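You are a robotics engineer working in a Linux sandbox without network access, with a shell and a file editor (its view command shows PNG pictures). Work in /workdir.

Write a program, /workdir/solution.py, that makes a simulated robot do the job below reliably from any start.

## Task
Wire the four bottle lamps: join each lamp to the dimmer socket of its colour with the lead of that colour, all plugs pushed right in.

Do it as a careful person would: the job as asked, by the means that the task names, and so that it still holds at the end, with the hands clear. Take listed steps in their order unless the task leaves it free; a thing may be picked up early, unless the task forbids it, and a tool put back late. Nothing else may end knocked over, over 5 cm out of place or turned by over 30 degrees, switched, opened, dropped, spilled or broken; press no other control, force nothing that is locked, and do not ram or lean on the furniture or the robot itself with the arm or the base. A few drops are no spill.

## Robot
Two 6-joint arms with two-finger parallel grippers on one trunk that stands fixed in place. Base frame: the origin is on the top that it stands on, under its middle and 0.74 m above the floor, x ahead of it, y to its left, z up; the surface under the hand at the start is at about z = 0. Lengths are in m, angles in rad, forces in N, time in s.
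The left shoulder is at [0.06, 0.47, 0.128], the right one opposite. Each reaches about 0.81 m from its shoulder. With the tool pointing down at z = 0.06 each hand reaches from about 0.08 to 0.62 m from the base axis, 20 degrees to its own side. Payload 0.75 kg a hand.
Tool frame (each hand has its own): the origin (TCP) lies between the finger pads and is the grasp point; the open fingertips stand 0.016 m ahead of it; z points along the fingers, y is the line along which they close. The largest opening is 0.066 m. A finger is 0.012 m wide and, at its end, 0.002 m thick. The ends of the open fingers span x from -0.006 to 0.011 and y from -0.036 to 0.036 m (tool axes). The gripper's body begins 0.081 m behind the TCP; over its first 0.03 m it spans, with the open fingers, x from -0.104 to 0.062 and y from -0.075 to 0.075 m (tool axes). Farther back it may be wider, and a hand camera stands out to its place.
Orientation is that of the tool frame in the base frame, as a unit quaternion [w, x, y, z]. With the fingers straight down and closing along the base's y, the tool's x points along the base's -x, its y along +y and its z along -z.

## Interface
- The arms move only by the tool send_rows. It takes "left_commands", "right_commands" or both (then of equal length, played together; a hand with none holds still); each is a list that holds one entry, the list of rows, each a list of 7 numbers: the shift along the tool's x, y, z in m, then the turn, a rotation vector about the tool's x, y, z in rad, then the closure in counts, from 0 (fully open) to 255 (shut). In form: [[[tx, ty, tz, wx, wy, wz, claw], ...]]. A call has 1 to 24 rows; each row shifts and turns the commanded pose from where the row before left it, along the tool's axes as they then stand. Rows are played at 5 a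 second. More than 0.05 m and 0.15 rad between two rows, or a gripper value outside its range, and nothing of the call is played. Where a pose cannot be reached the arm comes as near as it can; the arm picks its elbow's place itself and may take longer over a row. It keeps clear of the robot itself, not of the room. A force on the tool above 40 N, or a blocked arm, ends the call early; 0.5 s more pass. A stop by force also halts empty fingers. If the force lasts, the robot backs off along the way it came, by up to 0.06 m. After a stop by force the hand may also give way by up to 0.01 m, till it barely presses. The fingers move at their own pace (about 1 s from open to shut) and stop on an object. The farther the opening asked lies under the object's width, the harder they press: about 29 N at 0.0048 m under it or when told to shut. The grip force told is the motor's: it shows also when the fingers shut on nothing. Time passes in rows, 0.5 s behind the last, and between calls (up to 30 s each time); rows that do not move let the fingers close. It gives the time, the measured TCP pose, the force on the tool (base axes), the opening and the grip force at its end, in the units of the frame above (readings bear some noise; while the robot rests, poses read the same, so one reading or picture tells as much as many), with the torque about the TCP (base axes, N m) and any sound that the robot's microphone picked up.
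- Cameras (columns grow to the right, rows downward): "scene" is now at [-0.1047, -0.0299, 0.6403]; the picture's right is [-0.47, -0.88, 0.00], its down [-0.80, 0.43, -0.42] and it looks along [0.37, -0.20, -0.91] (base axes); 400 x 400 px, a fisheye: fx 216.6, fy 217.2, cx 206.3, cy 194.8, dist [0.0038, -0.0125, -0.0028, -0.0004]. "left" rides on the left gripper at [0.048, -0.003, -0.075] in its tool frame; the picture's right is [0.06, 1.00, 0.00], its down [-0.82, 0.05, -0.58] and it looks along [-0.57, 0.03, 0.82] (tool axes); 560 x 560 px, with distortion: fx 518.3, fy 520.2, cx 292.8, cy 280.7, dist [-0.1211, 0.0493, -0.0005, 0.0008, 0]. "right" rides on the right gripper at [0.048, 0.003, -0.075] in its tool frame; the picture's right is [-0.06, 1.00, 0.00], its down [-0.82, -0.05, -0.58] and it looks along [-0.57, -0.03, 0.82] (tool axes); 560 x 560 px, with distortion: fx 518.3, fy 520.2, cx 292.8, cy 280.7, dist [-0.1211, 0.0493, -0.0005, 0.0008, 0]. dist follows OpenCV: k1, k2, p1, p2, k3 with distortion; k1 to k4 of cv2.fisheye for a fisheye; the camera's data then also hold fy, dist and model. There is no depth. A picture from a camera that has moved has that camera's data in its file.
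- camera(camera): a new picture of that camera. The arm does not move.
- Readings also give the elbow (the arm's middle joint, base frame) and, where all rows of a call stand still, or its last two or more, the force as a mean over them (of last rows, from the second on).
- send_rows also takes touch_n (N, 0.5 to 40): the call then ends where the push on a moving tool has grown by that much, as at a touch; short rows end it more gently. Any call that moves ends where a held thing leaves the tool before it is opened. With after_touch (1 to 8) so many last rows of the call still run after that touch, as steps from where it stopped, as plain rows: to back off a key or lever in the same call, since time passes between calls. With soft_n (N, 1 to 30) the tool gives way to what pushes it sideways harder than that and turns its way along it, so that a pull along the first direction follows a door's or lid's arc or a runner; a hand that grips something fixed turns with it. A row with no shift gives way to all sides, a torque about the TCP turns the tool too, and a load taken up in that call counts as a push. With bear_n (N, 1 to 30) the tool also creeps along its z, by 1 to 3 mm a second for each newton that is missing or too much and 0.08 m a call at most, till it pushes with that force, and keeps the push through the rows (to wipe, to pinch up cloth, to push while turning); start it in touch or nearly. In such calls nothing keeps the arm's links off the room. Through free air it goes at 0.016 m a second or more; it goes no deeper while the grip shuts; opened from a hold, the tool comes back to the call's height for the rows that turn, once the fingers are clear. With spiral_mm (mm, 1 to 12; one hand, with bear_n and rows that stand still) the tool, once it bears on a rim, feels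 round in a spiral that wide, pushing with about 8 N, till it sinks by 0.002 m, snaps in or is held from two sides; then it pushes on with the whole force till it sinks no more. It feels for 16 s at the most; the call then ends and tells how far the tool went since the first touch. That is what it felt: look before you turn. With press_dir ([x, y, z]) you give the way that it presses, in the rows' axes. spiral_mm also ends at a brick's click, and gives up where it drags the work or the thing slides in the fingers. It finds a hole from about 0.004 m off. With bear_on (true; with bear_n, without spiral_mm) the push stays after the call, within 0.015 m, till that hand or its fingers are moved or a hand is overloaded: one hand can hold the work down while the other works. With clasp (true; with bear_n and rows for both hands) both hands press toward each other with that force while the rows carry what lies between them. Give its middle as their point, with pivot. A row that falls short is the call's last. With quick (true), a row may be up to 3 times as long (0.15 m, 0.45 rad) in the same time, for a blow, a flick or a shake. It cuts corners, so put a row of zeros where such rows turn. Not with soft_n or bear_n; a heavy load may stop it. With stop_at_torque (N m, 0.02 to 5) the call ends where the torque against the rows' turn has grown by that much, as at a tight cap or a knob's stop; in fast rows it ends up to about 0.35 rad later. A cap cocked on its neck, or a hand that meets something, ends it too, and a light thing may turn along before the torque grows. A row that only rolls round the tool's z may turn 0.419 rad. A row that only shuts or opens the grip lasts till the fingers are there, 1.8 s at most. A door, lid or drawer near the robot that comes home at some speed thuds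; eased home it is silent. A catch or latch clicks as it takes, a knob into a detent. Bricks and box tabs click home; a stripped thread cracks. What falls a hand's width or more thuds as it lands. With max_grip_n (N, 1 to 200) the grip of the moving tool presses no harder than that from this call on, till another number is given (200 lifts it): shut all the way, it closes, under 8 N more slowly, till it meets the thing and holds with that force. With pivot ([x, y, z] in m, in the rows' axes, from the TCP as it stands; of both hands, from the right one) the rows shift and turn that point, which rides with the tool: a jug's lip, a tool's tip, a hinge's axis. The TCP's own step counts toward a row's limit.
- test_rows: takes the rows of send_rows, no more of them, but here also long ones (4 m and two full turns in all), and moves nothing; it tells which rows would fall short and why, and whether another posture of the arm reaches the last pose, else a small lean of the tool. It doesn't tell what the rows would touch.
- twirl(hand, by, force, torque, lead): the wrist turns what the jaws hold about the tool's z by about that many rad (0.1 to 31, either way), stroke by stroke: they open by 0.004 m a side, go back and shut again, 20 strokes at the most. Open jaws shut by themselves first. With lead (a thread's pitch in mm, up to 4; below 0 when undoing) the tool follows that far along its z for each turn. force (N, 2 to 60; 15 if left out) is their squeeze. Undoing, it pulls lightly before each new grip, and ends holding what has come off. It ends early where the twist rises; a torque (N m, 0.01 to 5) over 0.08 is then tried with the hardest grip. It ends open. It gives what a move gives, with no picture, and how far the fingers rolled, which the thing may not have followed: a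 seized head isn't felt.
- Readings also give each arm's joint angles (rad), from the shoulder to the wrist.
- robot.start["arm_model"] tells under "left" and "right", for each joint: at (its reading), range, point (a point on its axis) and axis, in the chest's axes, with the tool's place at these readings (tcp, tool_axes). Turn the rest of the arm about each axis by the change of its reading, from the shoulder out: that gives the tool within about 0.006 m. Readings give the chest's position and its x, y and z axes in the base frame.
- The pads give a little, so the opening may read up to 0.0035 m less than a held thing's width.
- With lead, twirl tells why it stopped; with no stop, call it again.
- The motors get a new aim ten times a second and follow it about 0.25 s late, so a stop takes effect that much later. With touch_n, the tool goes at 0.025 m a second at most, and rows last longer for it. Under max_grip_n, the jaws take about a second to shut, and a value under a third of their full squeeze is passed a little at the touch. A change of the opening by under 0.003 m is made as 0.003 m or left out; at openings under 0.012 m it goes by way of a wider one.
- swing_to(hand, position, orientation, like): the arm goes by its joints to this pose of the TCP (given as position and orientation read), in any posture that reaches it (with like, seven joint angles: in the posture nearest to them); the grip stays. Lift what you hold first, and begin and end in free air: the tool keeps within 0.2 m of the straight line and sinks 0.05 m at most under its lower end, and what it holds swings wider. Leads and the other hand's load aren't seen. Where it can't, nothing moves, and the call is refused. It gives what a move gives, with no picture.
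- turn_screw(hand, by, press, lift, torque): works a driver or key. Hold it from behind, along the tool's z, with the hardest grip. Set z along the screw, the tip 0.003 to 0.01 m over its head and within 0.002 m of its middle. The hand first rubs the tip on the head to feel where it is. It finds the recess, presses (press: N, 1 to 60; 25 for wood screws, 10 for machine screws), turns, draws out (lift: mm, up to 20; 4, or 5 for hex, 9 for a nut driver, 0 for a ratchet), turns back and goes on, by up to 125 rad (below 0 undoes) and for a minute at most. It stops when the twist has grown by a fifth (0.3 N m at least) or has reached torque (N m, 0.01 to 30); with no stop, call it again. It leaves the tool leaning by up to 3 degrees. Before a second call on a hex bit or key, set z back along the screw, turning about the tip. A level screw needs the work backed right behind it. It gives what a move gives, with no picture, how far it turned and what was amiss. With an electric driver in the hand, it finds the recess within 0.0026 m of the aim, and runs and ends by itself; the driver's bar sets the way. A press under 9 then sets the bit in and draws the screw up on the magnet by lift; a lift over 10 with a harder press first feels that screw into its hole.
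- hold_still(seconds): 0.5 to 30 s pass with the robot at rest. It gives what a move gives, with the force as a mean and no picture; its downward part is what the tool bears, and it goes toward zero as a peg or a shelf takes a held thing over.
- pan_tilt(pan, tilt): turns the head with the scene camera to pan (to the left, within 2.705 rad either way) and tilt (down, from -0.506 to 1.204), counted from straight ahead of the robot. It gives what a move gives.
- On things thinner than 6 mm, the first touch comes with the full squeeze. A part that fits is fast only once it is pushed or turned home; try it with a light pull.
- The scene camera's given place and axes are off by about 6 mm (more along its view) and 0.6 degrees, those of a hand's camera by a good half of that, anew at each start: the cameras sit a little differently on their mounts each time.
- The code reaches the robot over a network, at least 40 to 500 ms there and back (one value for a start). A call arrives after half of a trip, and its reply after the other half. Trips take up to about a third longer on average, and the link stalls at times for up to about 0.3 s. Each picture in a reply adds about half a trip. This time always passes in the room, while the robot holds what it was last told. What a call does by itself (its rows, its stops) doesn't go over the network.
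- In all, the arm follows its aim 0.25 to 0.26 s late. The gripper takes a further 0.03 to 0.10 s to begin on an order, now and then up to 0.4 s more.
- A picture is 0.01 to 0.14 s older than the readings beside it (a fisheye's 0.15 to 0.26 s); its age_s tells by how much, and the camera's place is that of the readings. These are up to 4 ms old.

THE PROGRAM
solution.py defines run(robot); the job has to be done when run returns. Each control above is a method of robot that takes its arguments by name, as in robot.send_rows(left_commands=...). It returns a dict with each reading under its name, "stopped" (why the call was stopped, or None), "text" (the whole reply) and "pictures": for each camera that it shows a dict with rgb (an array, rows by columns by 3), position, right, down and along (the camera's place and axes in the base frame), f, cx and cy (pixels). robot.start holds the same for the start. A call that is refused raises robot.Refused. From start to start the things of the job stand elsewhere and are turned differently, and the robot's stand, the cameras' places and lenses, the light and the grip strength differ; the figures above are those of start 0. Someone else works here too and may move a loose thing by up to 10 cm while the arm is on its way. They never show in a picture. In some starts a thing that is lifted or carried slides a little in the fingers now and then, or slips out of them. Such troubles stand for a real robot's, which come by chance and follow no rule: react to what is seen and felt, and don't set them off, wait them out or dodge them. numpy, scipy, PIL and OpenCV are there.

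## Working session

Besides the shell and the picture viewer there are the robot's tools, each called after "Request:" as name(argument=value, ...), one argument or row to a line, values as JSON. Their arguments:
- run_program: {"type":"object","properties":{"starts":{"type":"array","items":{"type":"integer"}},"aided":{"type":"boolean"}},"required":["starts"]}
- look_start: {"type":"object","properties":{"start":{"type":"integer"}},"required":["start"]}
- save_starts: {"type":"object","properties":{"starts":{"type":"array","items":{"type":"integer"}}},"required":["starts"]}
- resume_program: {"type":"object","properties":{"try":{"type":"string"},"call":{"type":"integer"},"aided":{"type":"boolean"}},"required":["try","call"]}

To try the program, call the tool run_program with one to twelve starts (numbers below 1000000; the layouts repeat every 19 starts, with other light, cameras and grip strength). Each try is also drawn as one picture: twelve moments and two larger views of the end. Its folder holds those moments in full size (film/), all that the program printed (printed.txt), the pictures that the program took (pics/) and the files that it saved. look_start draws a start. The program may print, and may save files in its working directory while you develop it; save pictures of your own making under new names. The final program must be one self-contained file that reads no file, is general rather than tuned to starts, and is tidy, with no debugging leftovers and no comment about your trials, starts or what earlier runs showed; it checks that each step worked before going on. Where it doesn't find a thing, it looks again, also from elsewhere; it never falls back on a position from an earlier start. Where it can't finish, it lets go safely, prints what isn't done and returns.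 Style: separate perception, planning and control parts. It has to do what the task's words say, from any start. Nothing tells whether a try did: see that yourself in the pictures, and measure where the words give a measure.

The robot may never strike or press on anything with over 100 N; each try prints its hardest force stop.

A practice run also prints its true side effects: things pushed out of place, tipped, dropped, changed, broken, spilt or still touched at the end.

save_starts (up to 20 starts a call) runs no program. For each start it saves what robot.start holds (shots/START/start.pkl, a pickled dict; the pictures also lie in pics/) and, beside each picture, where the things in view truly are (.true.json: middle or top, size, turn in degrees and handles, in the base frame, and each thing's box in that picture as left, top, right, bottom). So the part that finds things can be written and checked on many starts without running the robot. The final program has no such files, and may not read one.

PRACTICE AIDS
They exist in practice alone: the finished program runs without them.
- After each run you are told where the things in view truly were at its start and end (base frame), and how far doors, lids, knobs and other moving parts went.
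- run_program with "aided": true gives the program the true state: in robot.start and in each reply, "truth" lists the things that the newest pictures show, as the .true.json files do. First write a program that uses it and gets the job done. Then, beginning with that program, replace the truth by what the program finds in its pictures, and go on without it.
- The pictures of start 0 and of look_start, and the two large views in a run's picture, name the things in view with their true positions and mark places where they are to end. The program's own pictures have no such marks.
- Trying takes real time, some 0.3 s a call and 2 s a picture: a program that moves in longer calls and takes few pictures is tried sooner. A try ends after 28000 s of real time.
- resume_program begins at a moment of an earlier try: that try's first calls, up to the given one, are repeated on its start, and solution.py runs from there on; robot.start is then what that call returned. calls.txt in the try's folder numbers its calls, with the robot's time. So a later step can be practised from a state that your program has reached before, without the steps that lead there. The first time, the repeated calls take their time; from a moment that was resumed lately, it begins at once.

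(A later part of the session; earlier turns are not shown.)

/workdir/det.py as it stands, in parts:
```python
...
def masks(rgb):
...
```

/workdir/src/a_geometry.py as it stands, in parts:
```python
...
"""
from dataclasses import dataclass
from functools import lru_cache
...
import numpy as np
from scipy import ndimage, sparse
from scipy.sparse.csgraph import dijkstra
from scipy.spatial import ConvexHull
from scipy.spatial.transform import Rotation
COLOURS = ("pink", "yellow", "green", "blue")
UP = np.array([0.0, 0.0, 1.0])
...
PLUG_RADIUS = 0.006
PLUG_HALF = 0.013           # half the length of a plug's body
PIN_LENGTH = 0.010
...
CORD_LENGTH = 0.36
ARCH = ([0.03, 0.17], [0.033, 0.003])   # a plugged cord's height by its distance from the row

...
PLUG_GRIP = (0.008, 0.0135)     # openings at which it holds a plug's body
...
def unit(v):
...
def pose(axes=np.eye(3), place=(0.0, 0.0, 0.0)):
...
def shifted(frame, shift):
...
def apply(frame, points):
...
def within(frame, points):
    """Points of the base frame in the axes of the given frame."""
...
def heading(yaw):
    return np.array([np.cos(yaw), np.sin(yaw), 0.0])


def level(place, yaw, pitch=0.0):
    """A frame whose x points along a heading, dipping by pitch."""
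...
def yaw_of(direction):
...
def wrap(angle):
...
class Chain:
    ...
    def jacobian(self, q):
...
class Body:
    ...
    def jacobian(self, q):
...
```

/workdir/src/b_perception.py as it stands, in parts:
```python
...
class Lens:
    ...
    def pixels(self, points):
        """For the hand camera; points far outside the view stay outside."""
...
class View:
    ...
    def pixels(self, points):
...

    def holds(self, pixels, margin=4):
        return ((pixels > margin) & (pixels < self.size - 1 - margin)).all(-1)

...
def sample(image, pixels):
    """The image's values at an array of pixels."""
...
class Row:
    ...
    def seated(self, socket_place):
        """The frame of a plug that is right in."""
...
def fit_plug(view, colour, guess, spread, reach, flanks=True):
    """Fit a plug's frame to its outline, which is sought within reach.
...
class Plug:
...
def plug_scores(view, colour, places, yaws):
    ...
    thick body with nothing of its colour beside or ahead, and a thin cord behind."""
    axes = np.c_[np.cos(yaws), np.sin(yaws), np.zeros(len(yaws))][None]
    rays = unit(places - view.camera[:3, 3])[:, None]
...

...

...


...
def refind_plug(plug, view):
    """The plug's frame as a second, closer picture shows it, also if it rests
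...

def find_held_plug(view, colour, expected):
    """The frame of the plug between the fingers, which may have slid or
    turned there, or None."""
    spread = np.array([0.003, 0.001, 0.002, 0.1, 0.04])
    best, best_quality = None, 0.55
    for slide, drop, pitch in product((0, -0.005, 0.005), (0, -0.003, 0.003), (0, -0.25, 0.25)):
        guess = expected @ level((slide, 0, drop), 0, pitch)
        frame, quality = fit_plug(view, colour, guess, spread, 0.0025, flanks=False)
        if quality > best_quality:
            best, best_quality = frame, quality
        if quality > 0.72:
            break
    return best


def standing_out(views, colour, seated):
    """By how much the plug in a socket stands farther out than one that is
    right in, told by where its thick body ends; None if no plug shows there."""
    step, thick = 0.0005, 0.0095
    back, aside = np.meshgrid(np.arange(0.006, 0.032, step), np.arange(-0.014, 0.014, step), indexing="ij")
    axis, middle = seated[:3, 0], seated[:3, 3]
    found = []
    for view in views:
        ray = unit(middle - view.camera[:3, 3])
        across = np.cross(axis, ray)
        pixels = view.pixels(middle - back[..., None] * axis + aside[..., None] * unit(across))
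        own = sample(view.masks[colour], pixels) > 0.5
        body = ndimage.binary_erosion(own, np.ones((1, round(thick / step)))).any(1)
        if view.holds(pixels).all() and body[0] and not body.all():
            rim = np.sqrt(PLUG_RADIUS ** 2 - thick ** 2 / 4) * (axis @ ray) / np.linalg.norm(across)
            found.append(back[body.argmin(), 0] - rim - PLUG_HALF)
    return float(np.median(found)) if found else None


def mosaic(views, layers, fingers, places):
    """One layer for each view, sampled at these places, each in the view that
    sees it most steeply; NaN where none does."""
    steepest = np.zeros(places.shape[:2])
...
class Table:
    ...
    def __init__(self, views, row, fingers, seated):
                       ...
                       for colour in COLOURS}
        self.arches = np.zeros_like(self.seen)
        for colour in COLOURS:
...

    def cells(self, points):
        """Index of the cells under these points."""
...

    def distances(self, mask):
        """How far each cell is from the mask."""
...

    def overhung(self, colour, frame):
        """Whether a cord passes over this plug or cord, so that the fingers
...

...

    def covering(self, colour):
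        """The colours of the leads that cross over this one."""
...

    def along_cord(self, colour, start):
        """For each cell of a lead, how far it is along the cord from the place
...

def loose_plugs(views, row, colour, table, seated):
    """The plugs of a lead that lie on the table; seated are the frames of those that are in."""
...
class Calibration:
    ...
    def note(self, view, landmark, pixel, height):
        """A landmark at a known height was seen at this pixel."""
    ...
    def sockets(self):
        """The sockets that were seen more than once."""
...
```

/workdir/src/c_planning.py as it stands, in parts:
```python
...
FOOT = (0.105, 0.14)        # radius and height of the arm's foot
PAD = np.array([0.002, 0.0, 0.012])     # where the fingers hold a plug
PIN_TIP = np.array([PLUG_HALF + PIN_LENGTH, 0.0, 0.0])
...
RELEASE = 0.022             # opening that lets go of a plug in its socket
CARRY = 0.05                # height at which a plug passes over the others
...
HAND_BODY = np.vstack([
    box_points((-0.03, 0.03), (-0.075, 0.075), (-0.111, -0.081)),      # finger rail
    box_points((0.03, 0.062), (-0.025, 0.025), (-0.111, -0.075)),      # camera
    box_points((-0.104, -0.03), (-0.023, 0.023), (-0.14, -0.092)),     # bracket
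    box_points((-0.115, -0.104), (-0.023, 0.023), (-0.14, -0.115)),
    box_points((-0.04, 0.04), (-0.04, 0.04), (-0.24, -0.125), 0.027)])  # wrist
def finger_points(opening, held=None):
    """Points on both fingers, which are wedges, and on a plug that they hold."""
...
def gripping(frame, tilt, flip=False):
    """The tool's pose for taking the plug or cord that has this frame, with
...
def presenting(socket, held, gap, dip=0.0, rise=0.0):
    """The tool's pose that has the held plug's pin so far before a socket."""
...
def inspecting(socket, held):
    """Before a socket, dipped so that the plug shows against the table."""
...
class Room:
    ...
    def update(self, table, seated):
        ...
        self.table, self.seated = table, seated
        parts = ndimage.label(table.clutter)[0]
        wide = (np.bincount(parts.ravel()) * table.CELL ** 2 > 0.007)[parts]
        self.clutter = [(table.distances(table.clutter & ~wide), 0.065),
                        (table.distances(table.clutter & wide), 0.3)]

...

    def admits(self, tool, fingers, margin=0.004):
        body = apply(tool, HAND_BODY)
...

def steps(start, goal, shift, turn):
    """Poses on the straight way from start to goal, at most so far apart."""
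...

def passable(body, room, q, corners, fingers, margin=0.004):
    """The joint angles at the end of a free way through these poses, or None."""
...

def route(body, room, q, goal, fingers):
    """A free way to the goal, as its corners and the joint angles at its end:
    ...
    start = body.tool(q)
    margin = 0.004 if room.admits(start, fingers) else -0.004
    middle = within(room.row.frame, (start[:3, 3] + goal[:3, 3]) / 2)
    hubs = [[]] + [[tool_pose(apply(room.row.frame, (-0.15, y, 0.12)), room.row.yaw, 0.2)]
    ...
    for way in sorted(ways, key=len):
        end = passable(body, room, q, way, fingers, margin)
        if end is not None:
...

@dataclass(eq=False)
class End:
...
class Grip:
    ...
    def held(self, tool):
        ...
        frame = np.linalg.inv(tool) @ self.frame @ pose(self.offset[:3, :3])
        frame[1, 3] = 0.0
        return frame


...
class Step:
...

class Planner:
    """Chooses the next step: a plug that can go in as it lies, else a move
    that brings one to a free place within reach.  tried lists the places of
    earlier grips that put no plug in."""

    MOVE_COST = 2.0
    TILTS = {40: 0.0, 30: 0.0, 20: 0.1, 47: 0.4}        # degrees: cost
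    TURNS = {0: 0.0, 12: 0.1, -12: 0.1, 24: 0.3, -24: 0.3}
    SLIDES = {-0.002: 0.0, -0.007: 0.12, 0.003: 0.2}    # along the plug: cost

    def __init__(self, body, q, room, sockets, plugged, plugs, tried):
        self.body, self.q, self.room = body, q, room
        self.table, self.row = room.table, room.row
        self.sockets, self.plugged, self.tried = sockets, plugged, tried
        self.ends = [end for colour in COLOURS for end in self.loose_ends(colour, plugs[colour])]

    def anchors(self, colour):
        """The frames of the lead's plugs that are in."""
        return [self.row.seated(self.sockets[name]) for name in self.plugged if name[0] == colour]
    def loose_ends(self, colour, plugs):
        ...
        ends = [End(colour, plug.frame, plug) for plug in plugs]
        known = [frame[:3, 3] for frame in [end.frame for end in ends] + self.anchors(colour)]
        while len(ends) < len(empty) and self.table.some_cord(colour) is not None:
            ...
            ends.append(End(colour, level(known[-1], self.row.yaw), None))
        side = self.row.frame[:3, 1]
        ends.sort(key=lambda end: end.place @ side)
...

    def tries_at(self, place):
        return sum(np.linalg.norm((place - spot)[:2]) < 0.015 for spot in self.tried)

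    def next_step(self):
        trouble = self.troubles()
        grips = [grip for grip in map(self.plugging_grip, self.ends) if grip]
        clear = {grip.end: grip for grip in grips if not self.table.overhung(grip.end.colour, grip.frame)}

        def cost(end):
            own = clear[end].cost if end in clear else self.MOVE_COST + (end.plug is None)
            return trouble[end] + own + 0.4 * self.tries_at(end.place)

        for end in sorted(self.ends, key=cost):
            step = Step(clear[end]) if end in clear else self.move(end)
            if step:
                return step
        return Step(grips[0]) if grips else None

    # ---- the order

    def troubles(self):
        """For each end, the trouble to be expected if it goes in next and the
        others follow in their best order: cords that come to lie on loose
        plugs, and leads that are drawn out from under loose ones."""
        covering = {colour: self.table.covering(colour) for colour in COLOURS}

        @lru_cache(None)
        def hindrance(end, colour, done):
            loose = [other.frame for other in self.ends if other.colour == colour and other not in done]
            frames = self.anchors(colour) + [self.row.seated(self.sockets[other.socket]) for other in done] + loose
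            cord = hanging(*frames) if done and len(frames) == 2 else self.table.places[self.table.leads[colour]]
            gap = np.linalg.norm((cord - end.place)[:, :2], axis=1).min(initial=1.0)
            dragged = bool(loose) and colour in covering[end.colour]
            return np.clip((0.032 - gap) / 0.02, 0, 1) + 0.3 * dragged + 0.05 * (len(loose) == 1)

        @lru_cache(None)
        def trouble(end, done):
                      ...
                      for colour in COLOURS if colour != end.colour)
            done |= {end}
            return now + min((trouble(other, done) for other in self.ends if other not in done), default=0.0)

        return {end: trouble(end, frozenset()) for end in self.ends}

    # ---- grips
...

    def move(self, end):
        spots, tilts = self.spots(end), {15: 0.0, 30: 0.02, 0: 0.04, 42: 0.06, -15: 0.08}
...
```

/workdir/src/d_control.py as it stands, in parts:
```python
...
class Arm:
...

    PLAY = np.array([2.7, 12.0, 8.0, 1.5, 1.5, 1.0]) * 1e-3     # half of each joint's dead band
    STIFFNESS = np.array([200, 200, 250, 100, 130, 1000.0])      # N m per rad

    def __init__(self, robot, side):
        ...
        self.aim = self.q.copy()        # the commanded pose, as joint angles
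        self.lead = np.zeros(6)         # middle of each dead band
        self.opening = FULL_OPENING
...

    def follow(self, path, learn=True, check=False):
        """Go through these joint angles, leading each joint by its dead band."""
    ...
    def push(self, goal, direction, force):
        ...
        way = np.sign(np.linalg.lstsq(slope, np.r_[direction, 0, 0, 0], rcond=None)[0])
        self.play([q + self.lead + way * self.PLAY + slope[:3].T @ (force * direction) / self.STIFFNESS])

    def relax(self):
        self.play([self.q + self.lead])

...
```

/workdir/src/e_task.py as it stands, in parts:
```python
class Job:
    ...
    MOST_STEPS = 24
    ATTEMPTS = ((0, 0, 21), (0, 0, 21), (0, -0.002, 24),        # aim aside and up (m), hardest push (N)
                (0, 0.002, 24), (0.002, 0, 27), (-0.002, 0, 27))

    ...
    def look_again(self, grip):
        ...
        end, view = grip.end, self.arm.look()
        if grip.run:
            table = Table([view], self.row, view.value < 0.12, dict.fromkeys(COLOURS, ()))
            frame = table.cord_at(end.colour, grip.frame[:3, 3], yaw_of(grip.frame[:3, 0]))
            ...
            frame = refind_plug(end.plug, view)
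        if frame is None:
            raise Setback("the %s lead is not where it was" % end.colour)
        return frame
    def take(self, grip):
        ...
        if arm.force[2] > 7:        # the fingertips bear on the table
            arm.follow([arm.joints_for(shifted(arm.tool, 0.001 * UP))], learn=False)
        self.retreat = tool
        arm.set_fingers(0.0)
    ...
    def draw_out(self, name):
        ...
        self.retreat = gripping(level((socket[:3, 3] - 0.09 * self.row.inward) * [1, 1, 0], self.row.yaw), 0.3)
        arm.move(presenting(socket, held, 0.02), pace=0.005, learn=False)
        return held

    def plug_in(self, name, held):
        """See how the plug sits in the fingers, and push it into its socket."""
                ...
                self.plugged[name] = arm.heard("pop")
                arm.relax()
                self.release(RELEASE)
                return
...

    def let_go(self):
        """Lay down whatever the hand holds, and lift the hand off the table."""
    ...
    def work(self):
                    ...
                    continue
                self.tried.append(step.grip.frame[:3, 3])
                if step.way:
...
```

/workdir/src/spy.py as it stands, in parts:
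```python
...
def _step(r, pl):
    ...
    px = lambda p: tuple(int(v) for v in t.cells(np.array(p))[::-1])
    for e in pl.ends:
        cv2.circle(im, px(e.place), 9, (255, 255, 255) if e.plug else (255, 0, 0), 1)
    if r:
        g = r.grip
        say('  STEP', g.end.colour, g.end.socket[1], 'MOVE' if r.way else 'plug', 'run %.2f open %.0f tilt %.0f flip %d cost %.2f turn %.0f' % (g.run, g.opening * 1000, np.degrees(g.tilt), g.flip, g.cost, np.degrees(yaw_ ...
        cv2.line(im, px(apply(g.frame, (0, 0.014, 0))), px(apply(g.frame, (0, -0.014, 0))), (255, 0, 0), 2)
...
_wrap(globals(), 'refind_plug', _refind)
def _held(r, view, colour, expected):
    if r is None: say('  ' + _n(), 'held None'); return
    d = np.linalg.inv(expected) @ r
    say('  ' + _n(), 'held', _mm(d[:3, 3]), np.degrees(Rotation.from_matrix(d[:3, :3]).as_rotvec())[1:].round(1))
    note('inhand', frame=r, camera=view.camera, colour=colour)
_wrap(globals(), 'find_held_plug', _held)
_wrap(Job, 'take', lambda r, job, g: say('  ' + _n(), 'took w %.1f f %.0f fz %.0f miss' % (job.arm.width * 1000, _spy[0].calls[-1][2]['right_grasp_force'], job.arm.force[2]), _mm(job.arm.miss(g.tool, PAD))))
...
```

```bash
cd /workdir && cat > edit.py <<'E'
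A='/workdir/src/a_geometry.py';B='/workdir/src/b_perception.py'; C='/workdir/src/c_planning.py'; D='/workdir/src/d_control.py'; T='/workdir/src/e_task.py'; S='/workdir/src/spy.py'
def sub(p, old, new):
    s=open(p).read(); assert s.count(old)==1,(p,old,s.count(old)); open(p,'w').write(s.replace(old,new))
def span(p, first, upto, new):
    s=open(p).read(); assert s.count(first)==1,(p,first,s.count(first)); i=s.index(first); j=s.index(upto,i) if upto else len(s)
    open(p,'w').write(s[:i]+new+s[j:])
E
python3 - <<'E'
from edit import *
# ---------------- geometry
sub(A,'''from scipy import ndimage, sparse
from scipy.sparse.csgraph import dijkstra
''','''from scipy import ndimage
''')
sub(A,'from dataclasses import','from collections import Counter\nfrom dataclasses import')
sub(A,'''    return np.array([np.cos(yaw), np.sin(yaw), 0.0])''','''    return np.stack([np.cos(yaw), np.sin(yaw), np.zeros_like(yaw, float)], -1)''')
sub(A,'''ARCH = (''','''LINK = 0.01                 # spacing of the points that stand for a cord
ARCH = (''')
# ---------------- perception
sub(B,'''    axes = np.c_[np.cos(yaws), np.sin(yaws), np.zeros(len(yaws))][None]''','''    axes = heading(yaws)[None]''')
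span(B,'def find_held_plug','def standing_out','''def find_held_plug(view, colour, expected):
    """The plug between the fingers, which may have slid or turned there, or None."""
    spread = np.array([0.003, 0.001, 0.002, 0.1, 0.04])
    best = Plug(colour, None, 0.55, view)
    for slide, drop, pitch in product((0, -0.005, 0.005), (0, -0.003, 0.003), (0, -0.25, 0.25)):
        guess = expected @ level((slide, 0, drop), 0, pitch)
        frame, quality = fit_plug(view, colour, guess, spread, 0.0025, flanks=False)
        if quality > best.quality:
            best = Plug(colour, frame, quality, view)
        if quality > 0.72:
            break
    return None if best.frame is None else best


def cord_among(places, place, yaw):
    """The frame of the cord that these places form near one place, with x
    along it and nearest to the heading; None unless a single cord runs there."""
    for _ in range(2):
        near = places[np.linalg.norm((places - place)[:, :2], axis=1) < 0.012]
        if len(near) < 40:
            return None
        place = near.mean(0)
    spread, axes = np.linalg.svd(near - place, full_matrices=False)[1:]
    if spread[1] > 0.42 * spread[0]:
        return None
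    return level(place, yaw_of(axes[0] * (1 if axes[0] @ heading(yaw) > 0 else -1)))


def refind_cord(frame, colour, view):
    """The cord's frame as a second, closer picture shows it, or None."""
    span = np.arange(-0.025, 0.025, 0.001)
    places = apply(frame, np.stack(np.meshgrid(span, span, 0.0), -1).reshape(-1, 3))
    own = sample(view.masks[colour], view.pixels(places)) > 0.5
    return cord_among(places[own], frame[:3, 3], yaw_of(frame[:3, 0]))


''')
span(B,'        self.arches = np.zeros_like','    def cells','''        self.arches = self.drawn([self.cord_from(colour, frame)[:13] for colour in COLOURS for frame in seated[colour]])

''')
span(B,'    def overhung(','    def covering(','''    def drawn(self, lines):
        """The mask of cords along these lines of points."""
        corners = [np.array(self.cells(line)[::-1], np.int32).T.copy() for line in lines]
        return cv2.polylines(np.zeros(self.seen.shape, np.uint8), corners, False, 1, 4) > 0

    def in_strip(self, mask, frame, back, ahead, half):
        x, y = np.meshgrid(np.arange(back, ahead, self.CELL), np.arange(-half, half, self.CELL))
        return mask[self.cells(apply(frame, np.stack([x, y, 0 * x], -1)))].sum() > 5

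    def under_arch(self, frame):
        """Whether fingers that come down there would straddle a plugged cord."""
        return self.in_strip(self.arches, frame, -0.035, 0.025, 0.015)

    def overhung(self, colour, frame):
        """Whether a cord passes over this plug or cord and would be lifted with it."""
        return self.under_arch(frame) or self.in_strip(self.others[colour], frame, -PLUG_HALF, 0.018, 0.003)

''')
span(B,'    def along_cord(','def loose_plugs','''    def cord_from(self, colour, frame):
        """Points along a lead, from a frame backward: the smoothest line that
        keeps to its colour, if need be passing under other things."""
        own = cv2.blur(self.leads[colour].astype(np.float32), (3, 3))
        worth = np.maximum(2 * own - 1, np.where(self.others[colour] | ~self.seen, -0.2, -1))
        turns = np.radians([0, 7, -7, 15, -15, 26, -26, 40, -40, 60, -60])
        lines, yaws, scores = frame[None, None, :3, 3], np.array([yaw_of(-frame[:3, 0])]), np.zeros(1)
        best, best_score = lines[0], 0.0
        for _ in range(round((CORD_LENGTH + 2 * PLUG_HALF) / LINK)):
            yaw = yaws[:, None] + turns
            spots = [lines[:, -1:] + part * LINK * heading(yaw) for part in (0.3, 0.65, 1.0)]
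            gain = np.mean([worth[self.cells(spot)] for spot in spots], 0)
            again = np.linalg.norm(spots[-1][:, :, None] - lines[:, None], axis=3).min(2) < 0.7 * LINK
            score = (scores[:, None] + np.where(again, -0.5, gain) - 1.2 * turns ** 2).ravel()
            order = np.argsort(-score)
            state = np.c_[spots[-1].reshape(-1, 3)[:, :2] / 0.002, yaw.ravel() / 0.2].round()
            keep = order[np.sort(np.unique(state[order], axis=0, return_index=True)[1])[:150]]
            lines = np.concatenate([lines[keep // len(turns)], spots[-1].reshape(-1, 1, 3)[keep]], 1)
            yaws, scores = yaw.ravel()[keep], score[keep]
            if scores[0] > best_score:
                best, best_score = lines[0], scores[0]
        return best * [1, 1, 0] + ARCH[1][-1] * UP

    def far_end(self, colour, frame):
        """The frame of the last that shows of a lead, following it from a frame backward."""
        line = self.cord_from(colour, frame)
        return level(line[-1], yaw_of(line[-1] - line[-3])) if len(line) > 3 else None

    def some_cord(self, colour):
        """A frame on the longest piece of a lead, or None."""
        pieces = ndimage.label(self.leads[colour], np.ones((3, 3)))[0]
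        places = self.places[pieces == np.bincount(pieces.ravel(), pieces.ravel() > 0).argmax()]
        frames = (cord_among(places, place, self.row.yaw) for place in places[::40] if pieces.any())
        return next((frame for frame in frames if frame is not None), None)


''')
# ---------------- planning
sub(C,'''        parts = ndimage.label(table.clutter)[0]
''','''        clutter = table.clutter & (np.linalg.norm((table.places - self.foot)[..., :2], axis=2) > FOOT[0] + 0.02)
        parts = ndimage.label(clutter)[0]
''')
sub(C,'''        self.clutter = [(table.distances(table.clutter & ~wide), 0.065),
                        (table.distances(table.clutter & wide), 0.3)]''','''        self.clutter = [(table.distances(clutter & ~wide), 0.065), (table.distances(clutter & wide), 0.3)]''')
span(C,'    def admits(','def steps(','''    def gap(self, tool, fingers):
        """The room that the hand has to spare."""
        body = apply(tool, HAND_BODY)
        return min(body[:, 2].min() - 0.011, self.clearance(body).min() - 0.005,
                   self.clearance(apply(tool, fingers)).min())

    def admits(self, tool, fingers, margin=0.004):
        return self.gap(tool, fingers) > margin


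''')
span(C,'def passable(','def route(','''def passable(body, room, q, corners, fingers):
    """The joint angles at the end of a free way through these poses, or None.
    A way that begins too near to something may not come nearer."""
    start = body.tool(q)
    poses = [p for a, b in zip([start] + corners, corners) for p in steps(a, b, 0.02, 0.11)]
    path = trace(body, q, poses, 0.01)
    if path is None:
        return None
    widest = room.gap(start, fingers)
    for tool in poses:
        gap = room.gap(tool, fingers)
        if gap < min(0.004, widest - 0.003):
            return None
        widest = max(widest, gap)
    return path[-1] if gap > 0.002 else None


''')
sub(C,'''    margin = 0.004 if room.admits(start, fingers) else -0.004
''','')
sub(C,'passable(body, room, q, way, fingers, margin)','passable(body, room, q, way, fingers)')
sub(C,'''@dataclass(eq=False)''','''def dragged(line, goals):
    """The plug's place and the next point of its cord, after the last point of
    this line has been drawn straight to each of the goals."""
    line = line[np.r_[0, np.arange(len(line) - 1, 1, -3)[::-1]]]
    lengths = np.linalg.norm(np.diff(line, axis=0), axis=1)
    points = np.repeat(line[:, None], len(goals), 1)
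    for part in np.linspace(0, 1, 30):
        points[-1] = line[-1] + part * (goals - line[-1])
        for k in reversed(range(len(lengths))):
            link = points[k] - points[k + 1]
            points[k] = points[k + 1] + link / np.maximum(np.linalg.norm(link, axis=1) / lengths[k], 1)[:, None]
    return points[0], points[1]


@dataclass(eq=False)''')
span(C,'class Planner:','    def anchors(','''class Planner:
    """Chooses the next step: a plug that can go in as it lies, else a move
    that brings one to a free place within reach.  tried lists the grips that
    put no plug in."""

    MOVE_COST = 2.0
    TILTS = {40: 0.0, 30: 0.0, 20: 0.1, 47: 0.4}        # degrees: cost
    MOVE_TILTS = {15: 0.0, 30: 0.02, 0: 0.04, 42: 0.06, -15: 0.08}
    TURNS = {0: 0.0, 12: 0.1, -12: 0.1, 24: 0.3, -24: 0.3}
    SLIDES = {-0.002: 0.0, -0.007: 0.12, 0.003: 0.2}    # along the plug: cost

    def __init__(self, body, q, room, sockets, plugged, plugs, tried):
        self.body, self.q, self.room = body, q, room
        self.table, self.row = room.table, room.row
        self.sockets, self.plugged, self.tried = sockets, plugged, tried
        self.ends = [end for colour in COLOURS for end in self.loose_ends(colour, plugs[colour])]

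''')
span(C,'        known = [frame[:3, 3] for frame in','        side = self.row.frame','''        known = [end.frame for end in ends] + self.anchors(colour) or [self.table.some_cord(colour)]
        while len(ends) < len(empty) and known[-1] is not None:
            known.append(self.table.far_end(colour, known[-1]))
            ends += [End(colour, known[-1], None)] if known[-1] is not None else []
''')
span(C,'    def tries_at(','    # ---- the order','''    def tries_at(self, place):
        return sum(np.linalg.norm((place - grip.frame[:3, 3])[:2]) < 0.015 for grip in self.tried)

    def at_row(self, place):
        return within(self.row.frame, place)[0] > -0.045

    def next_step(self):
        """Ends at the row or under an arch come early, as each plug that goes
        in leaves less room for them."""
        table, trouble = self.table, self.troubles()
        tries = Counter(grip.end.socket for grip in self.tried)
        grips = [grip for grip in map(self.plugging_grip, self.ends) if grip]
        clear = {grip.end: grip for grip in grips
                 if not table.overhung(grip.end.colour, grip.frame) or tries[grip.end.socket] % 4 == 3}

        def cost(end):
            urgent = self.at_row(end.place) or table.under_arch(end.frame)
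            if end in clear:
                own = trouble[end] + clear[end].cost
            else:
                own = min(trouble.values()) + (0 if urgent else self.MOVE_COST + (end.plug is None))
            return own - 0.6 * urgent + 0.4 * max(tries[end.socket] - 1, 0)

        for end in sorted(self.ends, key=cost):
            step = Step(clear[end]) if end in clear else self.move(end)
            if step:
                return step
        return Step(grips[0]) if grips else None

''')
sub(C,'''            dragged = bool(loose) and colour in covering[end.colour]
            return np.clip((0.032 - gap) / 0.02, 0, 1) + 0.3 * dragged + 0.05 * (len(loose) == 1)
''','''            drawn_along = bool(loose) and colour in covering[end.colour]
            return np.clip((0.032 - gap) / 0.02, 0, 1) + 0.3 * drawn_along + 0.05 * (len(loose) == 1)

        def crossing(end, other):
            socket = self.sockets[end.socket]
            beside = (other.place - socket) @ unit(self.sockets[other.socket] - socket)
            return np.clip((0.03 - beside) / 0.02, 0, 1)
''')
sub(C,'''            done |= {end}
            return now + min((trouble(other, done) for other in self.ends if other not in done), default=0.0)
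''','''            done |= {end}
            rest = [other for other in self.ends if other not in done]
            now += sum(crossing(end, other) for other in rest if other.colour == end.colour)
            return now + min((trouble(other, done) for other in rest), default=0.0)
''')
sub(C,'''        others follow in their best order: cords that come to lie on loose
        plugs, and leads that are drawn out from under loose ones."""''','''        others follow in their best order: cords that come to lie over loose
        plugs, and leads that are drawn out from under loose ones."""''')
span(C,'    def holds(',None,'''    def holds(self, end, line):
        """Frames by which an end can be moved and their runs, from its plug along the cord."""
        table, found = self.table, []
        if end.plug and self.tries_at(end.place) < 3:
            found.append((end.frame, 0.0))
        own = table.places[table.leads[end.colour]]
        for k in range(3 if end.plug is None else 4, min(len(line) - 1, 25)):
            frame = cord_among(own, line[k], yaw_of(line[k - 1] - line[k + 1]))
            if frame is not None and not self.tries_at(line[k]):
                found.append((frame, k * LINK))
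        return [(frame, run) for frame, run in found if not table.overhung(end.colour, frame)]

    def room_for(self, end, line):
        """A function that gives the cost of having the end's plug lie in a frame."""
        table = self.table
        staying = table.leads[end.colour] & (table.distances(table.drawn([line[:20]])) > 0.01) | table.arches
        room = table.distances(table.others[end.colour] | table.clutter | ~table.seen)
        room = np.minimum(room, table.distances(staying) + 0.006)
        plug = np.c_[np.linspace(-0.035, 0.025, 7), np.zeros((7, 2))]

        def cost(frame):
            place = frame[:3, 3]
            free = min(room[table.cells(apply(frame, plug))].min(), 0.03)
            cramped = max(within(self.row.frame, place)[0] + 0.06, 0)
            astray = np.linalg.norm(place - self.sockets[end.socket])
            return 0.4 * astray + 4 * cramped - 8 * free + 0.1 * self.tries_at(place)

        return cost

    def spots(self, end, lying_cost):
        """Frames on free table from which the plug can go in however it turns, the best first."""
        scored = []
        for x, y, turn in product(np.arange(-0.07, -0.21, -0.02), np.arange(*self.row.ends, 0.01), (0, -0.5, 0.5)):
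            frame = self.row.frame @ level((x, y, PLUG_RADIUS), turn)
            far = np.linalg.norm(frame[:3, 3] - end.place)
            twist = abs(wrap(yaw_of(frame[:3, 0]) - yaw_of(end.frame[:3, 0])))
            if far > 0.03:
                scored.append((lying_cost(frame) + far + 0.02 * twist, frame))

        def usable(frame):
            grips = (Grip(end, frame, 0.0, level((0, 0, 0), np.radians(turn)), 0.026, np.radians(tilt), False, 0.0)
                     for turn in self.TURNS for tilt in self.TILTS)
            return any(self.feasible(grip) and self.goes_in(grip) for grip in grips)

        found = []
        for _, frame in sorted(scored, key=lambda entry: entry[0])[:300]:
            if len(found) < 8 and all(np.linalg.norm(frame[:3, 3] - other[:3, 3]) > 0.015 for other in found):
                if all(usable(frame @ level((-0.01, 0, 0), turn)) for turn in (-0.4, 0.4)):
                    found.append(frame)
        return found

    def slack(self, end, run, places):
        """Whether the cord reaches from a plug that is in to these places."""
        run += 0.03 * (end.plug is None)
        far = [np.linalg.norm(places - apply(anchor, (-0.04, 0, 0)), axis=-1) for anchor in self.anchors(end.colour)]
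        return np.max([np.zeros(np.shape(places)[:-1])] + far, 0) < CORD_LENGTH - 0.03 - run

    def layings(self, grip, spots):
        """Ways for a hand that holds the plug, or the cord close behind it, to
        lay it on a spot.  A plug that is hemmed in is first drawn back along its cord."""
        lift = (0.025 if grip.run else CARRY) * UP
        hemmed_in = grip.run and (self.at_row(grip.end.place) or self.table.overhung(grip.end.colour, grip.end.frame))
        back = shifted(grip.tool, 0.004 * UP - 0.05 * heading(yaw_of(grip.frame[:3, 0])))
        start = [back, shifted(back, lift)] if hemmed_in else [shifted(grip.tool, lift)]
        for spot, ease in product(spots, (0.0, 0.3) if grip.run else (0.0,)):
            laid = spot @ pose(place=(-grip.run, 0, 0))
            down = shifted(gripping(laid, grip.tilt - ease, grip.flip), 0.002 * UP)
            way = start + [shifted(down, lift + min(grip.run, 0.02) * laid[:3, 0]), down]
            pads = np.array([apply(tool, PAD) for tool in way])
            if self.slack(grip.end, grip.run, pads).all() and not (grip.run and self.over_arch(pads)):
                yield way

    def over_arch(self, places):
        """Whether a way through these places crosses a plugged cord where it stands high."""
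        return self.table.arches[self.table.cells(np.linspace(places[:-1], places[1:], 100))].any()

    def tugs(self, end, line, holds, lying_cost):
        """Pulls on the cord that draw its plug to a freer place, the best first:
        the frame and run of the hold, and the shift."""
        shifts = np.vstack([far * heading(np.radians(np.arange(0, 360, 20))) for far in np.arange(0.03, 0.16, 0.015)])
        scored = []
        for frame, run in holds:
            goals = frame[:3, 3] + shifts
            plugs, necks = dragged(line[:round(run / LINK) + 1], goals)
            useful = self.slack(end, run, goals) & (np.linalg.norm(plugs - line[0], axis=1) > 0.02)
            for k in np.flatnonzero(useful & self.table.seen[self.table.cells(goals)]):
                cost = lying_cost(level(plugs[k], yaw_of(plugs[k] - necks[k])))
                scored.append((cost + 0.3 * np.linalg.norm(shifts[k]) + 0.3 * run, frame, run, shifts[k]))
        return [(frame, run, shift) for _, frame, run, shift in sorted(scored, key=lambda entry: entry[0])
                if not self.over_arch(frame[:3, 3] + [[0, 0, 0], 1.2 * shift])]

    def move(self, end):
        """Lay the end on a good spot; where no hold is near enough to its plug
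        for that, tug at the cord."""
        line = self.table.cord_from(end.colour, end.frame)
        holds, lying_cost = self.holds(end, line), self.room_for(end, line)
        frames = {run: frame for frame, run in holds}

        @lru_cache(None)
        def reached(run):
            grips = filter(self.feasible, self.grips(end, frames[run], run, self.MOVE_TILTS, [False, True]))
            return [(grip, q) for grip in islice(grips, 5) for q in [self.reach(grip)] if q is not None]

        def works(grip, q, way):
            return (in_reach(self.body, way)
                    and passable(self.body, self.room, q, way, finger_points(grip.opening)) is not None)

        spots = self.spots(end, lying_cost)
        for run in (run for run in frames if run < 0.085):
            for grip, q in reached(run):
                for way in self.layings(grip, spots):
                    if works(grip, q, way):
                        return Step(grip, way)
        cord_holds = [(frame, run) for frame, run in holds if run]
        for _, run, shift in self.tugs(end, line, cord_holds, lying_cost)[:400]:
            for grip, q in reached(run):
                way = [shifted(grip.tool, step) for step in (0.014 * UP, shift + 0.014 * UP, shift + 0.004 * UP)]
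                if works(grip, q, way):
                    return Step(grip, way)
        return None
''')
sub(C,'''        frame[1, 3] = 0.0
        return frame
''','''        frame[1, 3] = 0.0
        return frame @ pose(place=(0.0015, 0, -0.0005))     # closing squeezes it forward a little
''')
# ---------------- control
sub(D,'''    PLAY = np.array([2.7, 12.0, 8.0, 1.5, 1.5, 1.0]) * 1e-3     # half of each joint's dead band
    STIFFNESS = np.array([200, 200, 250, 100, 130, 1000.0])      # N m per rad
''','''    PLAY = np.array([2.7, 6.0, 8.0, 1.5, 1.5, 1.0]) * 1e-3      # half of each joint's dead band (rad)
    SAG = np.array([0, 13.5, 0, 0, 0, 0]) * 1e-3                 # the band's middle
    PLAY_BY_REACH, SAG_BY_REACH = 0.027, -0.063                  # what the shoulder adds for each m of reach
    STIFFNESS = np.array([200, 200, 250, 100, 130, 1000.0])      # N m per rad
''')
sub(D,"        self.lead = np.zeros(6)         # middle of each dead band","        self.lead = np.zeros(6)         # how far the joints lately trailed more than expected")
span(D,'    def follow(','    def move(','''    def aim_for(self, q, way):
        """What to command so that joints that move this way (1, -1 or 0) come to q."""
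        reach = abs(self.chain.jacobian(q)[2, 1]) * np.eye(6)[1]
        return q + self.lead + self.SAG + self.SAG_BY_REACH * reach + way * (self.PLAY + self.PLAY_BY_REACH * reach)

    def follow(self, path, learn=True, check=False):
        """Go through these joint angles, leading each joint by its dead band."""
        aims, way = [], np.zeros(6)
        for last, q in zip([self.q] + path, path):
            way = np.where(np.abs(q - last) > 3e-4, np.sign(q - last), way)
            aims.append(self.aim_for(q, way))
        self.play(aims, check)
        if learn:
            self.lead = np.clip(self.lead + 0.7 * np.abs(way) * (path[-1] - self.q), -0.03, 0.03)

''')
sub(D,"self.play([q + self.lead + way * self.PLAY + slope","self.play([self.aim_for(q, way) + slope")
sub(D,"self.play([self.q + self.lead])","self.play([self.aim_for(self.q, 0)])")
# ---------------- task
span(T,'        if grip.run:\n            table = Table','        if frame is None:\n            raise Setback("the %s lead is not','''        frame = refind_cord(grip.frame, end.colour, view) if grip.run else refind_plug(end.plug, view)
''')
sub(T,'''            arm.follow([arm.joints_for(shifted(arm.tool, 0.001 * UP))], learn=False)
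''','''            arm.relax()
''')
span(T,'    def plug_in(','    def let_go(','''    def inspect(self, colour, socket, held):
        """The plug's frame in the tool's axes, as the camera sees it.  Where it
        seems to have moved, it is looked at against other ground as well."""
        arm, sights = self.arm, []
        for back in (0.0, 0.03):
            arm.move(shifted(inspecting(socket, held), back * (0.5 * UP - self.row.inward)), pace=0.012)
            plug = find_held_plug(arm.look(), colour, arm.tool @ held) if arm.width > PLUG_GRIP[0] else None
            if plug:
                sights.append((plug.quality, np.linalg.inv(arm.tool) @ plug.frame))
                if np.linalg.norm(sights[-1][1][:3, 3] - held[:3, 3]) < 0.002:
                    return sights[-1][1]
        if not sights:
            raise Setback("the %s plug does not show between the fingers" % colour)
        return max(sights, key=lambda sight: sight[0])[1]

    def plug_in(self, name, held):
        """See how the plug sits in the fingers, and push it into its socket."""
        arm = self.arm
        socket = self.socket_for(name, held)
        self.go(shifted(inspecting(socket, held), 0.02 * UP), held, pace=0.02)
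        for aside, up, most in self.ATTEMPTS:
            held = self.inspect(name[0], socket, held)
            socket = self.socket_for(name, held)
            if self.insert(socket @ pose(place=(0, aside, up)), held, most):
                self.plugged[name] = arm.heard("pop")
                self.release(RELEASE)
                return
        raise Setback("the %s plug does not go into the %s" % name)

    def insert(self, socket, held, most):
        """Bring the pin to the socket and push it home; failing that, draw back."""
        arm = self.arm
        arm.move(presenting(socket, held, 0.02), pace=0.01)
        for gap in (0.013, 0.007, 0.002):
            arm.follow([arm.joints_for(presenting(socket, held, gap))])
        arm.settle(presenting(socket, held, 0.001), apply(held, PIN_TIP), 0.002)
        if self.push_home(socket, held, most):
            return True
        self.draw_back(socket, held)
        return False

    def depth(self, socket, held):
        return within(socket, apply(self.arm.tool @ held, PIN_TIP))[0]

    def push_home(self, socket, held, most):
        """Push straight and ever harder till the plug snaps in.  Gives up where
        the pin stands on the socket's face or the plug slides in the fingers."""
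        arm = self.arm
        snaps = arm.heard("snap")
        arm.push(presenting(socket, held, -0.0015), self.row.inward, 0)
        for force in (6, 11, 15, *range(19, most + 1, 3)):
            depth = self.depth(socket, held)
            missed = force > 22 and depth < 0.4 * PIN_LENGTH
            if arm.heard("snap") > snaps or missed or depth > PIN_LENGTH + 0.002 or np.linalg.norm(arm.force) > 35:
                break
            arm.push(presenting(socket, held, -depth - 0.0005), self.row.inward, force)
        arm.relax()
        return arm.heard("snap") > snaps

    def draw_back(self, socket, held):
        """Draw the pin straight out of the socket."""
        arm, depth = self.arm, self.depth(socket, held)
        for back in (0.003, 0.007, 0.012, 0.02):
            arm.follow([arm.joints_for(presenting(socket, held, back - depth))], learn=back > 0.01)

''')
sub(T,'''        arm.move(presenting(socket, held, 0.02), pace=0.005, learn=False)
        return held''','''        self.draw_back(socket, held)
        return held''')
sub(T,'''((0, 0, 21), (0, 0, 21), (0, -0.002, 24),        # aim aside and up (m), hardest push (N)
                (0, 0.002, 24), (0.002, 0, 27), (-0.002, 0, 27))''','''((0, 0, 25), (0, 0, 28), (0, -0.002, 28),        # aim aside and up (m), hardest push (N)
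                (0, 0.002, 28), (0.002, 0, 31), (-0.002, 0, 31))''')
sub(T,"self.tried.append(step.grip.frame[:3, 3])","self.tried.append(step.grip)")
span(S,"def _held(r,","_wrap(globals(), 'find_held_plug'",'''def _held(r, view, colour, expected):
    if r is None: say('  ' + _n(), 'held None'); return
    d = np.linalg.inv(expected) @ r.frame
    say('  ' + _n(), 'held', _mm(d[:3, 3]), np.degrees(Rotation.from_matrix(d[:3, :3]).as_rotvec())[1:].round(1), 'q%.2f' % r.quality)
    note('inhand', frame=r.frame, camera=view.camera, colour=colour)
''')
sub(S,"    if r:\n        g = r.grip","    for e in pl.ends:\n        if not e.plug or r and r.way and r.grip.end is e:\n            for p in t.cord_from(e.colour, e.frame): cv2.circle(im, px(p), 1, (255, 255, 255), -1)\n    if r:\n        g = r.grip")
E
python3 build.py dev spy && python3 offline.py 013_start9 47 142 190 284 365 380 && cp view/m.png view/m1.png && python3 offline.py 013_start4 47 230 381 418 528 574 && cp view/m.png view/m2.png && python3 offline.py 013_start6 316 359 421 && python3 -c "
import cv2,numpy as np
cv2.imwrite('view/m.png',np.vstack([cv2.imread('view/m%s.png'%k) for k in ('1','2','')]))"
```

```text
[47] ends pd(258,-53,-8) pl(273,43,-9) yd(355,-168,20) yl(343,-87,15) gl(282,-432,?) gd(632,-377,?) bl(347,-313,-20) bd(370,-232,-21) under:
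  STEP green dimmer MOVE run 0.23 open 18 tilt 42 flip 0 cost 0.06 turn 0 [0. 0.] [ 402.4 -378.7] -> [ 254.9 -326.7]
t 4.0
[142] ends pd(258,-53,-9) pl(272,42,-8) yd(386,-224,36) yl(339,-92,34) gl(283,-434,?) gd(631,-380,?) under:
  STEP yellow dimmer MOVE run 0.16 open 18 tilt 15 flip 0 cost 0.00 turn 0 [0. 0.] [ 235.4 -252. ] -> [ 309.5 -121.4]
t 3.8
[190] ends pd(258,-52,-9) pl(273,43,-8) yd(393,-222,19) gl(280,-425,?) gd(639,-380,?) under:
  STEP yellow dimmer MOVE run 0.16 open 18 tilt 30 flip 1 cost 0.02 turn 0 [0. 0.] [ 252.3 -198.2] -> [ 356.8 -115.5]
t 4.3
[284] ends yd(393,-222,18) gl(281,-431,?) gd(634,-379,?) under:
  STEP yellow dimmer MOVE run 0.16 open 18 tilt 15 flip 0 cost 0.00 turn 0 [0. 0.] [ 252.8 -197.6] -> [270.8 -93. ]
t 4.0
[365] ends yd(394,-222,18) gd(449,-378,?) under:
  STEP yellow dimmer MOVE run 0.18 open 18 tilt 30 flip 1 cost 0.02 turn 0 [0. 0.] [ 251.6 -177.9] -> [354.6 -95.4]
t 3.8
[380] ends yd(395,-225,36) gd(447,-378,?) under: yd
  STEP yellow dimmer MOVE run 0.14 open 18 tilt 15 flip 0 cost 0.00 turn 0 [0. 0.] [ 262.3 -214.7] -> [ 279.7 -110.4]
t 3.8
[47] ends pd(329,-53,34) pl(276,28,33) yd(317,-288,-16) yl(344,-196,-16) gl(357,-470,7) gd(363,-376,5) bl(384,-422,17) bd(346,-334,16) under:
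  STEP yellow lamp plug run 0.00 open 26 tilt 40 flip 0 cost 0.00 turn 0 [-2.  0.] [ 343.5 -195.9]
t 4.6
[230] ends pd(352,-63,1) yl(351,-189,-54) bl(384,-422,18) bd(346,-334,16) under: yl bl
  STEP yellow lamp MOVE run 0.09 open 18 tilt 15 flip 1 cost 0.00 turn 0 [0. 0.] [ 266.3 -188.2] -> [ 175.6 -111.1]
t 4.2
[381] ends yl(350,-194,?) under: yl
  STEP yellow lamp MOVE run 0.10 open 18 tilt 15 flip 1 cost 0.00 turn 0 [0. 0.] [ 261.7 -186.6] -> [202.8 -82.9]
t 4.7
[418] ends yd(274,-258,-37) yl(376,-198,?) under: yd yl
  STEP yellow dimmer MOVE run 0.04 open 18 tilt 15 flip 0 cost 0.00 turn 0 [0. 0.] [ 242.8 -234. ] -> [ 237.6 -199.5]
t 4.0
[528] ends yd(256,-238,-46) yl(369,-193,?) under: yl
  STEP yellow lamp MOVE run 0.15 open 18 tilt 15 flip 0 cost 0.00 turn 0 [0. 0.] [ 245.  -114.3] -> [ 213.8 -114.1]
t 4.1
[574] ends yl(370,-191,-37) under: yl
  STEP yellow lamp MOVE run 0.14 open 18 tilt 15 flip 0 cost 0.00 turn 0 [0. 0.] [ 249.1 -145.6] -> [ 218.5 -146.5]
t 3.9
[316] ends yd(329,-191,-56) bl(334,-346,-9) under: yd
  STEP yellow dimmer MOVE run 0.12 open 18 tilt 15 flip 0 cost 0.00 turn 0 [0. 0.] [ 250.1 -101. ] -> [234.2 -74.3]
t 4.6
[359] ends yd(329,-191,-56) under: yd
  STEP yellow dimmer MOVE run 0.14 open 18 tilt 15 flip 0 cost 0.00 turn 0 [0. 0.] [235.7 -87.9] -> [220. -61.]
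t 4.8
[421] ends yd(311,-175,-60) under: yd
  STEP yellow dimmer MOVE run 0.10 open 18 tilt 15 flip 1 cost 0.00 turn 0 [0. 0.] [254.4 -91.7] -> [180.1  37.2]
t 5.3
```

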